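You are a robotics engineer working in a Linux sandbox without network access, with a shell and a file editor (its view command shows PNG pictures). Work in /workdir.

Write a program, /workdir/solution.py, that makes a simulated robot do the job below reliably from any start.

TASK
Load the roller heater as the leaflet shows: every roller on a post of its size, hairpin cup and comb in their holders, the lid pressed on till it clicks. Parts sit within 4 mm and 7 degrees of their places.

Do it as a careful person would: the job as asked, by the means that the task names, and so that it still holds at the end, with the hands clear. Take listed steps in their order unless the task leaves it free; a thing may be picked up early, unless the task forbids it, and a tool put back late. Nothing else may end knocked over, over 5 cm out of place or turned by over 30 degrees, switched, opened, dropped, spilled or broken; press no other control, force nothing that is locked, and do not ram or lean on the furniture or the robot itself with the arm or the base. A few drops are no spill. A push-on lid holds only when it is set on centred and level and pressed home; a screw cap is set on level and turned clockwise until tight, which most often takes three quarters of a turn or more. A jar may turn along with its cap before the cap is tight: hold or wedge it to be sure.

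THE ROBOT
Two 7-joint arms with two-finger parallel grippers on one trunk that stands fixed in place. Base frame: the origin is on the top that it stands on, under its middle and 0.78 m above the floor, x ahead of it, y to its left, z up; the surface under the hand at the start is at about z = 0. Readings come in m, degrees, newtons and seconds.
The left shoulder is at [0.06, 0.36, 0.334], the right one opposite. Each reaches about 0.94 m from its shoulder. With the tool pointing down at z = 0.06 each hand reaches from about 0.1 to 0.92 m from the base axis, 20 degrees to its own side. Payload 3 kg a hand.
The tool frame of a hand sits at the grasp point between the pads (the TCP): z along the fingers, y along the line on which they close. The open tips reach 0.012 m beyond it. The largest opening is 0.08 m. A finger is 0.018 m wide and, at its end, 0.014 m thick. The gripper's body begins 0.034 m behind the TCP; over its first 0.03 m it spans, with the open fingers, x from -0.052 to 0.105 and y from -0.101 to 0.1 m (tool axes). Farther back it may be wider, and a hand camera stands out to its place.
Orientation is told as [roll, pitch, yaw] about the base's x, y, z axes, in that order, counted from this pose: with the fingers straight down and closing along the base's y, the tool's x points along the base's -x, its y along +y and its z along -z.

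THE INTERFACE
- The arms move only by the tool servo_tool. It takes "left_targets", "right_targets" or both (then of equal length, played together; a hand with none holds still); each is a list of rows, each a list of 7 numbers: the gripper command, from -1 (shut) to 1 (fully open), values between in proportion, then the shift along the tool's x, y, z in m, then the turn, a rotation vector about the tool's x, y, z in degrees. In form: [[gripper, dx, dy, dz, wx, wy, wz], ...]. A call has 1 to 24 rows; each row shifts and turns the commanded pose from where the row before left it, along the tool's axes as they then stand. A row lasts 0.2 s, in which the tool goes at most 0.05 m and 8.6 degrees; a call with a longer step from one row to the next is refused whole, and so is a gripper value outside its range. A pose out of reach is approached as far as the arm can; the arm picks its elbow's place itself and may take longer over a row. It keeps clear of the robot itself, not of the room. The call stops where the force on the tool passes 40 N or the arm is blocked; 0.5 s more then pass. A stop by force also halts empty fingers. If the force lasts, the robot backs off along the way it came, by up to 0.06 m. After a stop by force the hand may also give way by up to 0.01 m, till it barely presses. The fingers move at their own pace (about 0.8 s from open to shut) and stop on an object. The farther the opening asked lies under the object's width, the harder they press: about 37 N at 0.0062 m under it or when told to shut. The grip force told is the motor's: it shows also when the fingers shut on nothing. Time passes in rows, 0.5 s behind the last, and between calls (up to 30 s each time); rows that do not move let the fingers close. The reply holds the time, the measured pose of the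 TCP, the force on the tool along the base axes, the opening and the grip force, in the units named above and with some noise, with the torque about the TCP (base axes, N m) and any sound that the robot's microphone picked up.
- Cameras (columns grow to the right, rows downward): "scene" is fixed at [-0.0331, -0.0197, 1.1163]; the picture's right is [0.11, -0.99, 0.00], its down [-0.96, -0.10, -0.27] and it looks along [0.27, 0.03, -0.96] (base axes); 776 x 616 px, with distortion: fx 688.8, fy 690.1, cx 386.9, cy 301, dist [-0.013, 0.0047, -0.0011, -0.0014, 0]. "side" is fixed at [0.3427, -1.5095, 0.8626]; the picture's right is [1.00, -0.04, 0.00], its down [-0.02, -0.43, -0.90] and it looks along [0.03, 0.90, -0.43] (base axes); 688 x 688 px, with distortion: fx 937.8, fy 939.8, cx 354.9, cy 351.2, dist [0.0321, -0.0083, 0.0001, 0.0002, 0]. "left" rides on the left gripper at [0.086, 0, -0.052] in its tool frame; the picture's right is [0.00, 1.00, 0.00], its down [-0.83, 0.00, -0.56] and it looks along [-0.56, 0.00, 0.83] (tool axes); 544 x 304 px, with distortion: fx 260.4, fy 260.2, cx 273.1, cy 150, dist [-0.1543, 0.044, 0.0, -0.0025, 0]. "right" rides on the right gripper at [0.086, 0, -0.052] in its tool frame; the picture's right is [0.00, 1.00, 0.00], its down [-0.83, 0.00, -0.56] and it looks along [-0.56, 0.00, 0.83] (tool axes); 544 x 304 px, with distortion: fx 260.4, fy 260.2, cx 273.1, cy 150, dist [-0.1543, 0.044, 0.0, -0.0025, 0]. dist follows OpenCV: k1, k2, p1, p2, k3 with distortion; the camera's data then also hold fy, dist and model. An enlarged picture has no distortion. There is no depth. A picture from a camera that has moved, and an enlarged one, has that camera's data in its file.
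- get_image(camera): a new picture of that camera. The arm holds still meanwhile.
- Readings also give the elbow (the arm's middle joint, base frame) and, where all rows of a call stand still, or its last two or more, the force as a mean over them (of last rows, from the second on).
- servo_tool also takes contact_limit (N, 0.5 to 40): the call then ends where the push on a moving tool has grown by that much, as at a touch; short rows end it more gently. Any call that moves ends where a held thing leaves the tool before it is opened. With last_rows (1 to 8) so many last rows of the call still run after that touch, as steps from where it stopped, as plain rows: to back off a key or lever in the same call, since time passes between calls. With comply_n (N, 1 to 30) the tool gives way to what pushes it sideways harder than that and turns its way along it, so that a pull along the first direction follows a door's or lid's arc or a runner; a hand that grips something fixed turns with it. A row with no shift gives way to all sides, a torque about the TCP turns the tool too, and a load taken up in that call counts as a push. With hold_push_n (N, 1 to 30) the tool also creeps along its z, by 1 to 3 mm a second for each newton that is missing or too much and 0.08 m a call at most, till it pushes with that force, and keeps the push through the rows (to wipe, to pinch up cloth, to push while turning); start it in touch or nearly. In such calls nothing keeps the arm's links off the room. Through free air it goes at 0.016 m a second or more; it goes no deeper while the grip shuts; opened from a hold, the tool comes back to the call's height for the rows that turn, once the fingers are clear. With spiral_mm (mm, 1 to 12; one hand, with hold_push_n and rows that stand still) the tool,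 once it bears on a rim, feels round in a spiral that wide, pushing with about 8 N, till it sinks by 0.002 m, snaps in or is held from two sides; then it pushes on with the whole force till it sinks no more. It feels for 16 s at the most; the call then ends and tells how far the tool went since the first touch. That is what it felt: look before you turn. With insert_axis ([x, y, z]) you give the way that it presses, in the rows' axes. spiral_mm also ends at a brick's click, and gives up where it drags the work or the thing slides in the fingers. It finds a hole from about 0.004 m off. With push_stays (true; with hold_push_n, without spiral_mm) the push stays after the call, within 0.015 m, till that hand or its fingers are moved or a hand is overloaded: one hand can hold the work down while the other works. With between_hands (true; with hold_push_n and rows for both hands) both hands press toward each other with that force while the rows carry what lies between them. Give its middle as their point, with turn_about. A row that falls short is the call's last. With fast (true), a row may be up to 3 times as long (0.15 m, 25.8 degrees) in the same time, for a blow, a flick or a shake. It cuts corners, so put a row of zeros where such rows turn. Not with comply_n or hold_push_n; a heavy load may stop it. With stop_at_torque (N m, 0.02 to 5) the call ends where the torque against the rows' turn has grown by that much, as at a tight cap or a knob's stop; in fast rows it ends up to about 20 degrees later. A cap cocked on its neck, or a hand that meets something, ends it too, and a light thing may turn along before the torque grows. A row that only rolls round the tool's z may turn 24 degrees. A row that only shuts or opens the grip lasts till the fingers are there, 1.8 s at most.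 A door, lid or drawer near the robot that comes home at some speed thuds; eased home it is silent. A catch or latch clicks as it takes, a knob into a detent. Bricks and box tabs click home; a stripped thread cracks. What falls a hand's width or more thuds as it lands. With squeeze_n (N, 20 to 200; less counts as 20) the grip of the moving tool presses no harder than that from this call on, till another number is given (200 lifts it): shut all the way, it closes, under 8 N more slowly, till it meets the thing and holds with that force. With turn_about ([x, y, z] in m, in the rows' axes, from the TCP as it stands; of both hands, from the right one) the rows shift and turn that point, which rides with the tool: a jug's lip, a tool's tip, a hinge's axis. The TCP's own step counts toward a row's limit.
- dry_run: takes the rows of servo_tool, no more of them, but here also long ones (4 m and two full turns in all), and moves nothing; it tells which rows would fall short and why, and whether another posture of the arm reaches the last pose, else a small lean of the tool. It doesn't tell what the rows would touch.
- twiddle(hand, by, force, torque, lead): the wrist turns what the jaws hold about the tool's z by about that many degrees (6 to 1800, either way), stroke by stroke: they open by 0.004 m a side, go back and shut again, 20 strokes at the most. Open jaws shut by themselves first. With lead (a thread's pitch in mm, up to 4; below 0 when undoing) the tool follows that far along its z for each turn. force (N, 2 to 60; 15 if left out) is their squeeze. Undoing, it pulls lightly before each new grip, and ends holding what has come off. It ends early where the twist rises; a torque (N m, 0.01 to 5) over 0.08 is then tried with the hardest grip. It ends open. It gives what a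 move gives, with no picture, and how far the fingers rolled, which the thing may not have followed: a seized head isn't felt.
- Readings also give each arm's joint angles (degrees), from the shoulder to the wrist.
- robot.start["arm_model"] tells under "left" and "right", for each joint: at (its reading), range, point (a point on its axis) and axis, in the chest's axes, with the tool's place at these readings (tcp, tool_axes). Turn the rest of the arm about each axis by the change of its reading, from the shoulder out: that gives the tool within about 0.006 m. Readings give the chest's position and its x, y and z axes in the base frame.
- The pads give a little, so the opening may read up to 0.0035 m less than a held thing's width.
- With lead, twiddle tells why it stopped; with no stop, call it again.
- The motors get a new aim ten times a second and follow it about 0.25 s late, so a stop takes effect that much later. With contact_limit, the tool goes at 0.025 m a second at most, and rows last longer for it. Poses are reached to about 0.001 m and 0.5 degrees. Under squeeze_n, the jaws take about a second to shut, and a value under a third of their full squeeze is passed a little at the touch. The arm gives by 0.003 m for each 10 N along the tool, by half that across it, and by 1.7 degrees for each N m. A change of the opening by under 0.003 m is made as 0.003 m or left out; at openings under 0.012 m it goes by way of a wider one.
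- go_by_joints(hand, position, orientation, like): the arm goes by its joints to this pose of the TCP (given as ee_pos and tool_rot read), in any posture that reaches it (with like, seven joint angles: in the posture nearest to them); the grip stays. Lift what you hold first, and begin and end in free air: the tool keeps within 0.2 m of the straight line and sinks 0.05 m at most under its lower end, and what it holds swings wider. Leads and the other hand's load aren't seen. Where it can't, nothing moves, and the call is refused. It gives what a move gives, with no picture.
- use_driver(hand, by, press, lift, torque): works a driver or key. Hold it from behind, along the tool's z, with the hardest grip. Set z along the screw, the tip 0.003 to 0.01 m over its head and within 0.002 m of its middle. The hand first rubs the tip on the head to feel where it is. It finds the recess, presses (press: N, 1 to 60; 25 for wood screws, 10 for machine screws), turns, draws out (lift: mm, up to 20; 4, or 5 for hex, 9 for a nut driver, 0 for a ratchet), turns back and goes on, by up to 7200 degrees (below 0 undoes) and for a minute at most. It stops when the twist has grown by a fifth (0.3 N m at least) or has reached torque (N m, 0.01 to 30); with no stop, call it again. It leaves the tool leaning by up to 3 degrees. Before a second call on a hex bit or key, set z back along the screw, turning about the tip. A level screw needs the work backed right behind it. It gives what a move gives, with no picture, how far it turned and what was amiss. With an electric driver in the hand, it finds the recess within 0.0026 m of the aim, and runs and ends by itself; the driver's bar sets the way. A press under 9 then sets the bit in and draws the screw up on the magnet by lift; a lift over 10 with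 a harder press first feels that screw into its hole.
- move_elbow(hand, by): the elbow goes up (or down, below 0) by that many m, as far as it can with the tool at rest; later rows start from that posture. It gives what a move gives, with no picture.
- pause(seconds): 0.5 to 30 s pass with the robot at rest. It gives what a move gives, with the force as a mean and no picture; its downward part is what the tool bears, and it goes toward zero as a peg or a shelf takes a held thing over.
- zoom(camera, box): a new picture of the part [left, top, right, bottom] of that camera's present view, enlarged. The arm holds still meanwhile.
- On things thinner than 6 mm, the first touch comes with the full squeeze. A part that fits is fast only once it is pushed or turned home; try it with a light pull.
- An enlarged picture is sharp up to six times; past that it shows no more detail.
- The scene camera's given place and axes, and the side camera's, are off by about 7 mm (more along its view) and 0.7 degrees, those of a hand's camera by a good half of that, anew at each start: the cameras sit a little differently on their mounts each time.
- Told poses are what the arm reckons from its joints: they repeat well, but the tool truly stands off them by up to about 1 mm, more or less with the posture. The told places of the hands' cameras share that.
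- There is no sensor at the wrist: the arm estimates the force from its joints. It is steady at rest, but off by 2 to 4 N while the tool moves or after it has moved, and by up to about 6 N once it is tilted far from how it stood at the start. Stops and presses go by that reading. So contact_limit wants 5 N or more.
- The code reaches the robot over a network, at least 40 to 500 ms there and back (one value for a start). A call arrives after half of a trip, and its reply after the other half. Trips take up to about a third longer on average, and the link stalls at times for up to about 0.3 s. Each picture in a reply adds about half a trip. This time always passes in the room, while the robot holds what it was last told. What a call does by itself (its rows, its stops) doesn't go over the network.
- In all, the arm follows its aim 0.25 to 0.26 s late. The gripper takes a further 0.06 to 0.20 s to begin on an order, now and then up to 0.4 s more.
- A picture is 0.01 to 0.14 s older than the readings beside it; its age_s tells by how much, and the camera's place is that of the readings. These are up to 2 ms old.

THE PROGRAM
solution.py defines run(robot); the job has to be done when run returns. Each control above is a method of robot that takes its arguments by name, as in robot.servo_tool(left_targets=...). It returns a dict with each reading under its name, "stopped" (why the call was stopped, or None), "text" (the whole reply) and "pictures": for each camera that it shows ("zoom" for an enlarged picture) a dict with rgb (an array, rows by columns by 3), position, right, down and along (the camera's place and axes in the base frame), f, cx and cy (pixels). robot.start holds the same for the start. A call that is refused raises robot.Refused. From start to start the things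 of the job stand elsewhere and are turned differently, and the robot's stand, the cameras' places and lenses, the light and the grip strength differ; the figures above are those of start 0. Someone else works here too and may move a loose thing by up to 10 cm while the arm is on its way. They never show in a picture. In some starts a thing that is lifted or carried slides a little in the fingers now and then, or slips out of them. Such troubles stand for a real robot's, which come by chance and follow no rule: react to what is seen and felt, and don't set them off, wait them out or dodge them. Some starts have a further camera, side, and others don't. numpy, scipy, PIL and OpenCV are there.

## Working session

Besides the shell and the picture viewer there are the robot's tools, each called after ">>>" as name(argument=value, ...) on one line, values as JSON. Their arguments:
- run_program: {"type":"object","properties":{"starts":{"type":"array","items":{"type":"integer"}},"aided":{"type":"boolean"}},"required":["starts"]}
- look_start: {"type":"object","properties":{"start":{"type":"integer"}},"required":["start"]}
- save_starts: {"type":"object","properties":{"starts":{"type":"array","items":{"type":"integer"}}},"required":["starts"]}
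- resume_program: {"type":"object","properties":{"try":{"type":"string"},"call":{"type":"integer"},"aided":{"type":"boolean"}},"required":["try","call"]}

Start 0 reads:
time_s: 0.0
left_ee_pos: [0.6211, 0.2808, 0.2859]
left_tool_rot: [0.0, 0.0, 0.0]
left_contact_force: [0.0, 0.0, 0.0]
left_wrist_torque: [0.0, 0.0, 0.0]
left_gripper_width: 0.08
left_grasp_force: 0.0
left_joint angles: [4.5, 5.9, 3.6, 118.2, -0.4, 55.9, 8.4]
left_elbow: [0.1729, 0.3461, 0.6401]
right_ee_pos: [0.6436, -0.2663, 0.2845]
right_tool_rot: [0.0, 0.0, 0.0]
right_contact_force: [0.0, 0.0, 0.0]
right_wrist_torque: [0.0, 0.0, 0.0]
right_gripper_width: 0.08
right_grasp_force: 0.1
right_joint angles: [6.5, 10.0, 2.7, 113.0, -0.6, 57.1, 9.5]
right_elbow: [0.195, -0.3411, 0.6311]
chest position: [0.0, 0.0002, 0.3338]
chest axes: [[1.0, 0.0, 0.0], [0.0, 1.0, 0.0], [0.0, 0.0, 1.0]]
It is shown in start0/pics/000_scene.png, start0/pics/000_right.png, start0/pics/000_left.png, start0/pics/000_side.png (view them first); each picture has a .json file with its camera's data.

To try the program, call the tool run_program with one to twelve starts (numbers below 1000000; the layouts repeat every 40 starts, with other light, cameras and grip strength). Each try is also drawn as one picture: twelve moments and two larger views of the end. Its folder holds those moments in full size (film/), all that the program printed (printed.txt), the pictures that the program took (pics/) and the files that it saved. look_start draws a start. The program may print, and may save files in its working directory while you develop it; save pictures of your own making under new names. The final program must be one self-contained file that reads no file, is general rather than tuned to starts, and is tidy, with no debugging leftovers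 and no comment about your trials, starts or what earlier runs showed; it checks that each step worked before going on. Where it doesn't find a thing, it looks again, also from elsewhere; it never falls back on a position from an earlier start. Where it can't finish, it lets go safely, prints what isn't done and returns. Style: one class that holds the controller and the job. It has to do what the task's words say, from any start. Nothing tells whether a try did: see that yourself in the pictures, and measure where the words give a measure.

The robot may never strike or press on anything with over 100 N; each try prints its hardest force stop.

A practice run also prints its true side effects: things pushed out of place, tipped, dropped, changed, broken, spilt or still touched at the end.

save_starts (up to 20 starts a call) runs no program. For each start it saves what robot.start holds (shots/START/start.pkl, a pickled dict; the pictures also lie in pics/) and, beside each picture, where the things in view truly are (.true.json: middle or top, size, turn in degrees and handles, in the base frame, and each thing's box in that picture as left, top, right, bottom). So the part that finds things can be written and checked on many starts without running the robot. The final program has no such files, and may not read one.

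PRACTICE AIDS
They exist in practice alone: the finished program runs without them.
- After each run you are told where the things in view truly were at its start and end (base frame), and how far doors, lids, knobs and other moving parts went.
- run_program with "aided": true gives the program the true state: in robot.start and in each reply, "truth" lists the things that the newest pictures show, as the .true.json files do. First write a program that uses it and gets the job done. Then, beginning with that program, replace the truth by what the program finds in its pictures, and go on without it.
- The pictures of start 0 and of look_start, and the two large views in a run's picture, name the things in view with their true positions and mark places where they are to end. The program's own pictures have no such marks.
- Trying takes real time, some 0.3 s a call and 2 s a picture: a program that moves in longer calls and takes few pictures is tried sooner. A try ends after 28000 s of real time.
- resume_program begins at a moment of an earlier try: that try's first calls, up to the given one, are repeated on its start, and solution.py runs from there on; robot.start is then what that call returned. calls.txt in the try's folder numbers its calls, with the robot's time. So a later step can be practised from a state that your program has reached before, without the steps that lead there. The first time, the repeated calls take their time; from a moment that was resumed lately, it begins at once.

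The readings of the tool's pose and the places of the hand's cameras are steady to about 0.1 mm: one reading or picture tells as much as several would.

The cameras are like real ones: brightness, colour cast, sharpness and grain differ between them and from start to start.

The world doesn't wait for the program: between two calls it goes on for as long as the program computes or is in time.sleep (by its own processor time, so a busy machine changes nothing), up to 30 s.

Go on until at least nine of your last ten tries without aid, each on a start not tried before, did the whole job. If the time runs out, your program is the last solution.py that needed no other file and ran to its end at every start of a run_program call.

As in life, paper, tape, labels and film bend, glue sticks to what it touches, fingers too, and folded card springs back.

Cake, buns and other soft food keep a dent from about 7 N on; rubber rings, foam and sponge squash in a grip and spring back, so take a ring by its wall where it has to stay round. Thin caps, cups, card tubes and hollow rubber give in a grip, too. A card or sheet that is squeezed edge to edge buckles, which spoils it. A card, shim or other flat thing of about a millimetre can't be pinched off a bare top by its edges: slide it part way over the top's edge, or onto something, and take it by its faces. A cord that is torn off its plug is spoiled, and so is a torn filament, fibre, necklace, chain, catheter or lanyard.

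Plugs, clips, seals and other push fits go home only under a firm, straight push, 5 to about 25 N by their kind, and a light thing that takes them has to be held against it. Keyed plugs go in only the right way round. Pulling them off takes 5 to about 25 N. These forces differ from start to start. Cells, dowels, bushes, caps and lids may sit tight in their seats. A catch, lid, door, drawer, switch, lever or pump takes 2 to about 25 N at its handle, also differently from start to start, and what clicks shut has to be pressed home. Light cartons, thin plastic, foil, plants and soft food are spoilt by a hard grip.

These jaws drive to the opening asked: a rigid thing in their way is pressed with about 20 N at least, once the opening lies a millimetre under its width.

```bash
cd /workdir; ls -laR . | head -50; cat start0/pics/*.json; nproc; free -g; python3 -c "import cv2, scipy, numpy; print(cv2.__version__, scipy.__version__, numpy.__version__)"
```

```text
.:
total 16
drwxr-xr-x  4 agent agent 4096 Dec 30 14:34 .
drwxr-xr-x 22 root  root  4096 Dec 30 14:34 ..
drwxr-xr-x  2 agent agent 4096 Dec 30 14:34 pics
drwxr-xr-x  3 agent agent 4096 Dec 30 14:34 start0

./pics:
total 8
drwxr-xr-x 2 agent agent 4096 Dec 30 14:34 .
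drwxr-xr-x 4 agent agent 4096 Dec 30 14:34 ..

./start0:
total 12
drwxr-xr-x 3 agent agent 4096 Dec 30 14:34 .
drwxr-xr-x 4 agent agent 4096 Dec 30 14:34 ..
drwxr-xr-x 2 agent agent 4096 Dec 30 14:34 pics

./start0/pics:
total 1932
drwxr-xr-x 2 agent agent   4096 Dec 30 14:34 .
drwxr-xr-x 3 agent agent   4096 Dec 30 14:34 ..
-rw-r--r-- 1 agent agent    270 Jan  1  1970 000_left.json
-rw-r--r-- 1 agent agent 228376 Jan  1  1970 000_left.png
-rw-r--r-- 1 agent agent    271 Jan  1  1970 000_right.json
-rw-r--r-- 1 agent agent 188435 Jan  1  1970 000_right.png
-rw-r--r-- 1 agent agent    278 Jan  1  1970 000_scene.json
-rw-r--r-- 1 agent agent 786502 Jan  1  1970 000_scene.png
-rw-r--r-- 1 agent agent    274 Jan  1  1970 000_side.json
-rw-r--r-- 1 agent agent 738910 Jan  1  1970 000_side.png
{"position": [0.535, 0.2805, 0.3378], "right": [-0.0001, 1.0, -0.0016], "down": [0.8267, 0.001, 0.5626], "along": [0.5626, -0.0013, -0.8267], "f": 260.4, "cx": 273.1, "cy": 150.0, "fy": 260.2, "dist": [-0.1543, 0.044, 0.0, -0.0025, 0], "model": "radial", "age_s": 0.038}{"position": [0.5567, -0.2663, 0.3365], "right": [0.0004, 1.0, -0.0016], "down": [0.8268, 0.0006, 0.5625], "along": [0.5625, -0.0016, -0.8268], "f": 260.4, "cx": 273.1, "cy": 150.0, "fy": 260.2, "dist": [-0.1543, 0.044, 0.0, -0.0025, 0], "model": "radial", "age_s": 0.03}{"position": [-0.0331, -0.0197, 1.1163], "right": [0.1064, -0.9943, 0.0], "down": [-0.9581, -0.1026, -0.2676], "along": [0.266, 0.0285, -0.9635], "f": 688.8, "cx": 386.9, "cy": 301.0, "fy": 690.1, "dist": [-0.013, 0.0047, -0.0011, -0.0014, 0], "model": "radial", "age_s": 0.051}{"position": [0.3427, -1.5095, 0.8626], "right": [0.9993, -0.038, 0.0], "down": [-0.0165, -0.4346, -0.9005], "along": [0.0343, 0.8998, -0.4349], "f": 937.8, "cx": 354.9, "cy": 351.2,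 "fy": 939.8, "dist": [0.0321, -0.0083, 0.0001, 0.0002, 0], "model": "radial", "age_s": 0.1}2
               total        used        free      shared  buff/cache   available
Mem:               3           0           3           0           0           3
Swap:              0           0           0
4.12.0 1.16.1 2.3.5
```

View /workdir/start0/pics/000_scene.png

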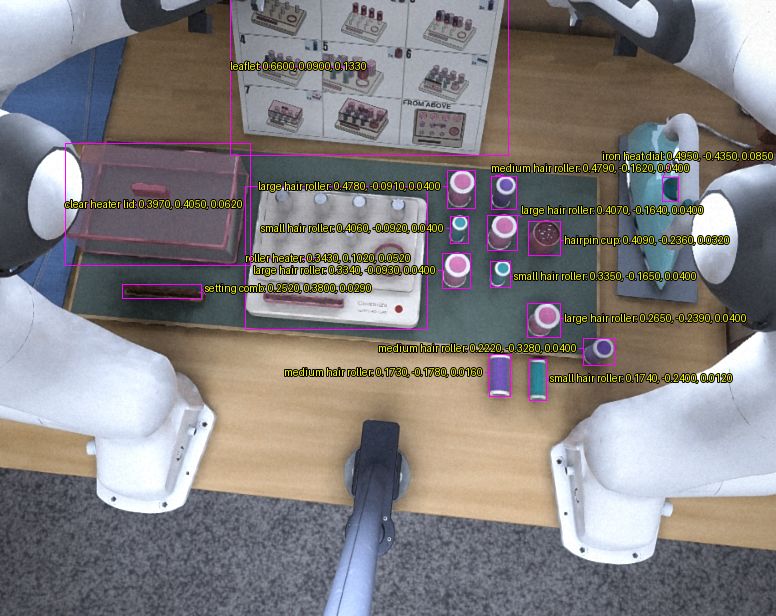

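View /workdir/start0/pics/000_right.png

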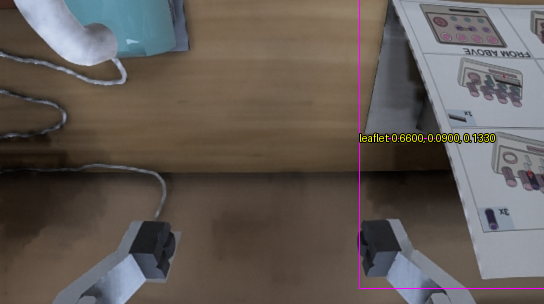

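View /workdir/start0/pics/000_left.png

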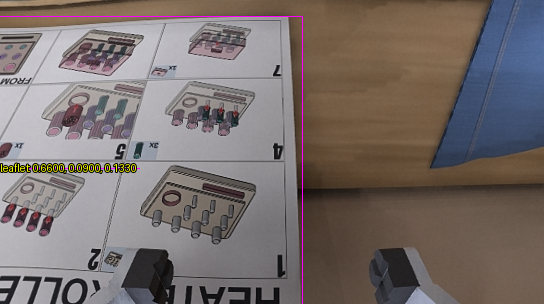

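View /workdir/start0/pics/000_side.png

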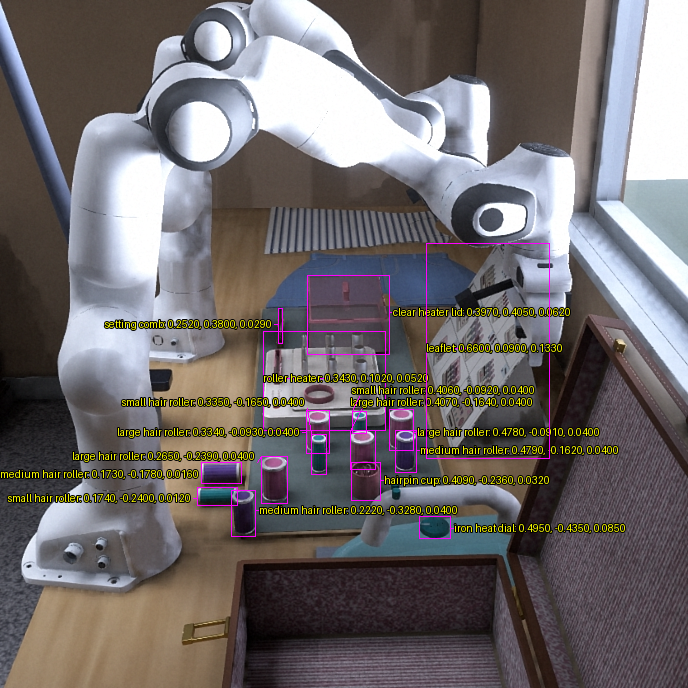

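>>> save_starts(starts=[0,1,2,3,4,5,6,7,8,9,10,11,12,13,14,15,16,17,18,19])

```text
shots/0: start.pkl, pics/000_scene.true.json, pics/000_right.true.json, pics/000_left.true.json, pics/000_side.true.json
shots/1: start.pkl, pics/000_scene.true.json, pics/000_right.true.json, pics/000_left.true.json, pics/000_side.true.json
shots/2: start.pkl, pics/000_scene.true.json, pics/000_right.true.json, pics/000_left.true.json, pics/000_side.true.json
shots/3: start.pkl, pics/000_scene.true.json, pics/000_right.true.json, pics/000_left.true.json, pics/000_side.true.json
shots/4: start.pkl, pics/000_scene.true.json, pics/000_right.true.json, pics/000_left.true.json, pics/000_side.true.json
shots/5: start.pkl, pics/000_scene.true.json, pics/000_right.true.json, pics/000_left.true.json, pics/000_side.true.json
shots/6: start.pkl, pics/000_scene.true.json, pics/000_right.true.json, pics/000_left.true.json, pics/000_side.true.json
shots/7: start.pkl, pics/000_scene.true.json, pics/000_right.true.json, pics/000_left.true.json, pics/000_side.true.json
shots/8: start.pkl, pics/000_scene.true.json, pics/000_right.true.json, pics/000_left.true.json, pics/000_side.true.json
shots/9: start.pkl, pics/000_scene.true.json, pics/000_right.true.json, pics/000_left.true.json, pics/000_side.true.json
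shots/10: start.pkl, pics/000_scene.true.json, pics/000_right.true.json, pics/000_left.true.json, pics/000_side.true.json
shots/11: start.pkl, pics/000_scene.true.json, pics/000_right.true.json, pics/000_left.true.json, pics/000_side.true.json
shots/12: start.pkl, pics/000_scene.true.json, pics/000_right.true.json, pics/000_left.true.json, pics/000_side.true.json
shots/13: start.pkl, pics/000_scene.true.json, pics/000_right.true.json, pics/000_left.true.json, pics/000_side.true.json
shots/14: start.pkl, pics/000_scene.true.json, pics/000_right.true.json, pics/000_left.true.json, pics/000_side.true.json
shots/15: start.pkl, pics/000_scene.true.json, pics/000_right.true.json, pics/000_left.true.json, pics/000_side.true.json
shots/16: start.pkl, pics/000_scene.true.json, pics/000_right.true.json, pics/000_left.true.json, pics/000_side.true.json
shots/17: start.pkl, pics/000_scene.true.json, pics/000_right.true.json, pics/000_left.true.json, pics/000_side.true.json
shots/18: start.pkl, pics/000_scene.true.json, pics/000_right.true.json, pics/000_left.true.json, pics/000_side.true.json
shots/19: start.pkl, pics/000_scene.true.json, pics/000_right.true.json, pics/000_left.true.json, pics/000_side.true.json
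```

```bash
cd /workdir; ls -R shots | head -40; cat shots/0/pics/*scene*.true.json 2>/dev/null || cat shots/0/*scene*.true.json
```

```text
shots:
0
1
10
11
12
13
14
15
16
17
18
19
2
3
4
5
6
7
8
9

shots/0:
pics
start.pkl

shots/0/pics:
000_left.json
000_left.png
000_left.true.json
000_right.json
000_right.png
000_right.true.json
000_scene.json
000_scene.png
000_scene.true.json
000_side.json
000_side.png
000_side.true.json

{"time_s": 0.0, "things": [{"name": "roller heater", "centre": [0.343, 0.102, 0.052], "size": [0.28, 0.22, 0.085], "yaw": -89.0, "tilt": 0, "foot_top_z": [0.009, 0.094], "box": [245, 186, 427, 329]}, {"name": "large hair roller", "centre": [0.265, -0.239, 0.04], "size": [0.04, 0.04, 0.062], "yaw": -89.0, "tilt": 0, "foot_top_z": [0.009, 0.071], "box": [527, 303, 560, 337]}, {"name": "large hair roller", "centre": [0.334, -0.093, 0.04], "size": [0.04, 0.04, 0.062], "yaw": -89.0, "tilt": 0, "foot_top_z": [0.009, 0.071], "box": [442, 253, 470, 288]}, {"name": "large hair roller", "centre": [0.407, -0.164, 0.04], "size": [0.04, 0.04, 0.062], "yaw": -89.0, "tilt": 0, "foot_top_z": [0.009, 0.071], "box": [487, 215, 517, 250]}, {"name": "large hair roller", "centre": [0.478, -0.091, 0.04], "size": [0.04, 0.04, 0.062], "yaw": -89.0, "tilt": 0, "foot_top_z": [0.009, 0.071], "box": [447, 170, 475, 208]}, {"name": "medium hair roller", "centre": [0.173, -0.178, 0.016], "size": [0.032, 0.032, 0.062], "yaw": 92.0, "tilt": 89, "foot_top_z": [-0.001, 0.032], "box": [489, 354, 510, 396]}, {"name": "medium hair roller", "centre": [0.222, -0.328, 0.04], "size": [0.032, 0.032, 0.062], "yaw": -114.0, "tilt": 0, "foot_top_z": [0.009, 0.071], "box": [583, 338, 614, 365]}, {"name": "medium hair roller", "centre": [0.479, -0.162, 0.04], "size": [0.032, 0.032, 0.062], "yaw":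 -89.0, "tilt": 0, "foot_top_z": [0.009, 0.071], "box": [491, 176, 516, 209]}, {"name": "small hair roller", "centre": [0.174, -0.24, 0.012], "size": [0.025, 0.025, 0.062], "yaw": -88.0, "tilt": 89, "foot_top_z": [-0.006, 0.03], "box": [529, 359, 546, 400]}, {"name": "small hair roller", "centre": [0.335, -0.165, 0.04], "size": [0.025, 0.025, 0.062], "yaw": -89.0, "tilt": 0, "foot_top_z": [0.009, 0.071], "box": [490, 261, 510, 287]}, {"name": "small hair roller", "centre": [0.406, -0.092, 0.04], "size": [0.025, 0.025, 0.062], "yaw": -89.0, "tilt": 0, "foot_top_z": [0.009, 0.071], "box": [450, 216, 468, 243]}, {"name": "hairpin cup", "centre": [0.409, -0.236, 0.032], "size": [0.045, 0.045, 0.046], "yaw": -89.0, "tilt": 0, "foot_top_z": [0.009, 0.055], "box": [528, 221, 560, 255]}, {"name": "setting comb", "centre": [0.252, 0.38, 0.029], "size": [0.12, 0.005, 0.04], "yaw": -89.0, "tilt": 0, "foot_top_z": [0.009, 0.049], "box": [122, 284, 201, 298]}, {"name": "clear heater lid", "centre": [0.397, 0.405, 0.062], "size": [0.262, 0.166, 0.105], "yaw": -89.0, "tilt": 0, "foot_top_z": [0.009, 0.114], "box": [65, 143, 250, 265]}, {"name": "leaflet", "centre": [0.66, 0.09, 0.133], "size": [0.42, 0.193, 0.265], "yaw": -90.0, "tilt": 0, "foot_top_z": [0.0, 0.265], "box": [230, -20, 508, 155]}, {"name": "iron heat dial", "centre": [0.495, -0.435, 0.085], "handles": [[0.495, -0.435, 0.086]], "moves": "turns", "axis": [0.0, 0.0, -1.0], "pivot": [0.495, -0.435, 0.08], "now": 0.0, "shut_open": [0.0, 270.0], "box": [662, 177, 678, 201]}]}
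```

>>> save_starts(starts=[20,21,22,23,24,25,26,27,28,29,30,31,32,33,34,35,36,37,38,39])

```text
shots/20: start.pkl, pics/000_scene.true.json, pics/000_right.true.json, pics/000_left.true.json, pics/000_side.true.json
shots/21: start.pkl, pics/000_scene.true.json, pics/000_right.true.json, pics/000_left.true.json, pics/000_side.true.json
shots/22: start.pkl, pics/000_scene.true.json, pics/000_right.true.json, pics/000_left.true.json, pics/000_side.true.json
shots/23: start.pkl, pics/000_scene.true.json, pics/000_right.true.json, pics/000_left.true.json, pics/000_side.true.json
shots/24: start.pkl, pics/000_scene.true.json, pics/000_right.true.json, pics/000_left.true.json, pics/000_side.true.json
shots/25: start.pkl, pics/000_scene.true.json, pics/000_right.true.json, pics/000_left.true.json, pics/000_side.true.json
shots/26: start.pkl, pics/000_scene.true.json, pics/000_right.true.json, pics/000_left.true.json, pics/000_side.true.json
shots/27: start.pkl, pics/000_scene.true.json, pics/000_right.true.json, pics/000_left.true.json, pics/000_side.true.json
shots/28: start.pkl, pics/000_scene.true.json, pics/000_right.true.json, pics/000_left.true.json, pics/000_side.true.json
shots/29: start.pkl, pics/000_scene.true.json, pics/000_right.true.json, pics/000_left.true.json, pics/000_side.true.json
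shots/30: start.pkl, pics/000_scene.true.json, pics/000_right.true.json, pics/000_left.true.json, pics/000_side.true.json
shots/31: start.pkl, pics/000_scene.true.json, pics/000_right.true.json, pics/000_left.true.json, pics/000_side.true.json
shots/32: start.pkl, pics/000_scene.true.json, pics/000_right.true.json, pics/000_left.true.json, pics/000_side.true.json
shots/33: start.pkl, pics/000_scene.true.json, pics/000_right.true.json, pics/000_left.true.json, pics/000_side.true.json
shots/34: start.pkl, pics/000_scene.true.json, pics/000_right.true.json, pics/000_left.true.json, pics/000_side.true.json
shots/35: start.pkl, pics/000_scene.true.json, pics/000_right.true.json, pics/000_left.true.json, pics/000_side.true.json
shots/36: start.pkl, pics/000_scene.true.json, pics/000_right.true.json, pics/000_left.true.json, pics/000_side.true.json
shots/37: start.pkl, pics/000_scene.true.json, pics/000_right.true.json, pics/000_left.true.json, pics/000_side.true.json
shots/38: start.pkl, pics/000_scene.true.json, pics/000_right.true.json, pics/000_left.true.json, pics/000_side.true.json
shots/39: start.pkl, pics/000_scene.true.json, pics/000_right.true.json, pics/000_left.true.json, pics/000_side.true.json
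```

```bash
cd /workdir; mkdir -p tmp; cat > tmp/mont.py <<'E'
import cv2, numpy as np, sys
def mont(files, out, cols, w):
    ims=[]
    for f in files:
        im=cv2.imread(f)
        if im is None: im=np.zeros((616,776,3),np.uint8)
        ims.append((f,im))
    h=int(w*ims[0][1].shape[0]/ims[0][1].shape[1])
    t=[]
    for f,im in ims:
        im=cv2.resize(im,(w,h),interpolation=cv2.INTER_AREA)
        cv2.putText(im,f[-28:],(3,12),0,0.4,(0,255,255),1)
        t.append(im)
    while len(t)%cols: t.append(np.zeros_like(t[0]))
    cv2.imwrite(out,np.vstack([np.hstack(t[i:i+cols]) for i in range(0,len(t),cols)]))
if __name__=='__main__':
    mont(sys.argv[4:],sys.argv[1],int(sys.argv[2]),int(sys.argv[3]))
E
python3 tmp/mont.py tmp/m0.png 3 640 shots/{0,1,2,3,4,5}/pics/000_scene.png
python3 tmp/mont.py tmp/m1.png 3 640 shots/{6,7,8,9,10,11}/pics/000_scene.png
python3 - <<'E'
import pickle
s=pickle.load(open('/workdir/shots/0/start.pkl','rb'))
for k,v in s.items():
    if k=='pictures':
        for c,p in v.items(): print(c,{a:(b.shape if a=='rgb' else b) for a,b in p.items()})
    else: print(k,repr(v))
E
```

```text
stopped None
text 'time_s: 0.0\nleft_ee_pos: [0.6211, 0.2808, 0.2859]\nleft_tool_rot: [0.0, 0.0, 0.0]\nleft_contact_force: [0.0, 0.0, 0.0]\nleft_wrist_torque: [0.0, 0.0, 0.0]\nleft_gripper_width: 0.08\nleft_grasp_force: 0.0\nleft_joint angles: [4.5, 5.9, 3.6, 118.2, -0.4, 55.9, 8.4]\nleft_elbow: [0.1729, 0.3461, 0.6401]\nright_ee_pos: [0.6436, -0.2663, 0.2845]\nright_tool_rot: [0.0, 0.0, 0.0]\nright_contact_force: [0.0, 0.0, 0.0]\nright_wrist_torque: [0.0, 0.0, 0.0]\nright_gripper_width: 0.08\nright_grasp_force: 0.1\nright_joint angles: [6.5, 10.0, 2.7, 113.0, -0.6, 57.1, 9.5]\nright_elbow: [0.195, -0.3411, 0.6311]\nchest position: [0.0, 0.0002, 0.3338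]\nchest axes: [[1.0, 0.0, 0.0], [0.0, 1.0, 0.0], [0.0, 0.0, 1.0]]'
time_s 0.0
left_ee_pos [0.6211, 0.2808, 0.2859]
left_tool_rot [0.0, 0.0, 0.0]
left_contact_force [0.0, 0.0, 0.0]
left_wrist_torque [0.0, 0.0, 0.0]
left_gripper_width 0.08
left_grasp_force 0.0
left_joint angles [4.5, 5.9, 3.6, 118.2, -0.4, 55.9, 8.4]
left_elbow [0.1729, 0.3461, 0.6401]
right_ee_pos [0.6436, -0.2663, 0.2845]
right_tool_rot [0.0, 0.0, 0.0]
right_contact_force [0.0, 0.0, 0.0]
right_wrist_torque [0.0, 0.0, 0.0]
right_gripper_width 0.08
right_grasp_force 0.1
right_joint angles [6.5, 10.0, 2.7, 113.0, -0.6, 57.1, 9.5]
right_elbow [0.195, -0.3411, 0.6311]
chest position [0.0, 0.0002, 0.3338]
chest axes [[1.0, 0.0, 0.0], [0.0, 1.0, 0.0], [0.0, 0.0, 1.0]]
scene {'position': array([-0.0331, -0.0197,  1.1163]), 'right': array([ 0.1064, -0.9943,  0.    ]), 'down': array([-0.9581, -0.1026, -0.2676]), 'along': array([ 0.266 ,  0.0285, -0.9635]), 'f': 688.8, 'cx': 386.9, 'cy': 301.0, 'fy': 690.1, 'dist': array([-0.013 ,  0.0047, -0.0011, -0.0014,  0.    ]), 'model': 'radial', 'age_s': 0.051, 'rgb': (616, 776, 3)}
right {'position': array([ 0.5567, -0.2663,  0.3365]), 'right': array([ 4.0e-04,  1.0e+00, -1.6e-03]), 'down': array([8.268e-01, 6.000e-04, 5.625e-01]), 'along': array([ 0.5625, -0.0016, -0.8268]), 'f': 260.4, 'cx': 273.1, 'cy': 150.0, 'fy': 260.2, 'dist': array([-0.1543,  0.044 ,  0.    , -0.0025,  0.    ]), 'model': 'radial', 'age_s': 0.03, 'rgb': (304, 544, 3)}
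left {'position': array([0.535 , 0.2805, 0.3378]), 'right': array([-1.0e-04,  1.0e+00, -1.6e-03]), 'down': array([0.8267, 0.001 , 0.5626]), 'along': array([ 0.5626, -0.0013, -0.8267]), 'f': 260.4, 'cx': 273.1, 'cy': 150.0, 'fy': 260.2, 'dist': array([-0.1543,  0.044 ,  0.    , -0.0025,  0.    ]), 'model': 'radial', 'age_s': 0.038, 'rgb': (304, 544, 3)}
side {'position': array([ 0.3427, -1.5095,  0.8626]), 'right': array([ 0.9993, -0.038 ,  0.    ]), 'down': array([-0.0165, -0.4346, -0.9005]), 'along': array([ 0.0343,  0.8998, -0.4349]), 'f': 937.8, 'cx': 354.9, 'cy': 351.2, 'fy': 939.8, 'dist': array([ 0.0321, -0.0083,  0.0001,  0.0002,  0.    ]), 'model': 'radial', 'age_s': 0.1, 'rgb': (688, 688, 3)}
arm_model {'left': {'at': [4.51, 5.87, 3.61, 118.24, -0.45, 55.88, 8.37], 'range': [[-164.0, 164.0], [-99.0, 99.0], [-164.0, 164.0], [6.0, 174.0], [-164.0, 164.0], [-33.0, 179.0], [-209.0, 119.0]], 'point': [[0.06, 0.36, 0.0], [0.06, 0.36, 0.0], [0.0922, 0.3575, 0.3144], [0.1735, 0.3458, 0.306], [0.5339, 0.2936, 0.159], [0.5339, 0.2936, 0.159], [0.621, 0.2808, 0.052]], 'axis': [[0.0, 0.0, -1.0], [0.0786, 0.9969, 0.0], [-0.102, 0.008, -0.9948], [0.1409, 0.99, -0.0064], [-0.8193, 0.1202, 0.5607], [0.1452, 0.9894, 0.0], [-0.0002, 0.0, 1.0]], 'slides': [False, False, False, False, False, False, False], 'tcp': [0.621, 0.2808, -0.048], 'tool_axes': [[-1.0, -0.0002, -0.0002], [-0.0002, 1.0, 0.0], [0.0002, 0.0, -1.0]]}, 'right': {'at': [6.54, 9.98, 2.71, 112.97, -0.56, 57.06, 9.53], 'range': [[-164.0, 164.0], [-99.0, 99.0], [-164.0, 164.0], [6.0, 174.0], [-164.0, 164.0], [-33.0, 179.0], [-209.0, 119.0]], 'point': [[0.06, -0.36, 0.0], [0.06, -0.36, 0.0], [0.1144, -0.3538, 0.3113], [0.1946, -0.3406, 0.297], [0.5568, -0.2808, 0.1574], [0.5568, -0.2808, 0.1574], [0.6436, -0.2663, 0.0504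]], 'axis': [[0.0, 0.0, 1.0], [-0.1139, 0.9935, 0.0], [0.1722, 0.0197, 0.9849], [-0.16, 0.9871, 0.0082], [0.8278, 0.1387, -0.5437], [-0.1652, 0.9863, 0.0], [0.0, 0.0, -1.0]], 'slides': [False, False, False, False, False, False, False], 'tcp': [0.6436, -0.2663, -0.0496], 'tool_axes': [[-1.0, 0.0003, 0.0], [0.0003, 1.0, 0.0], [0.0, 0.0, -1.0]]}}
```

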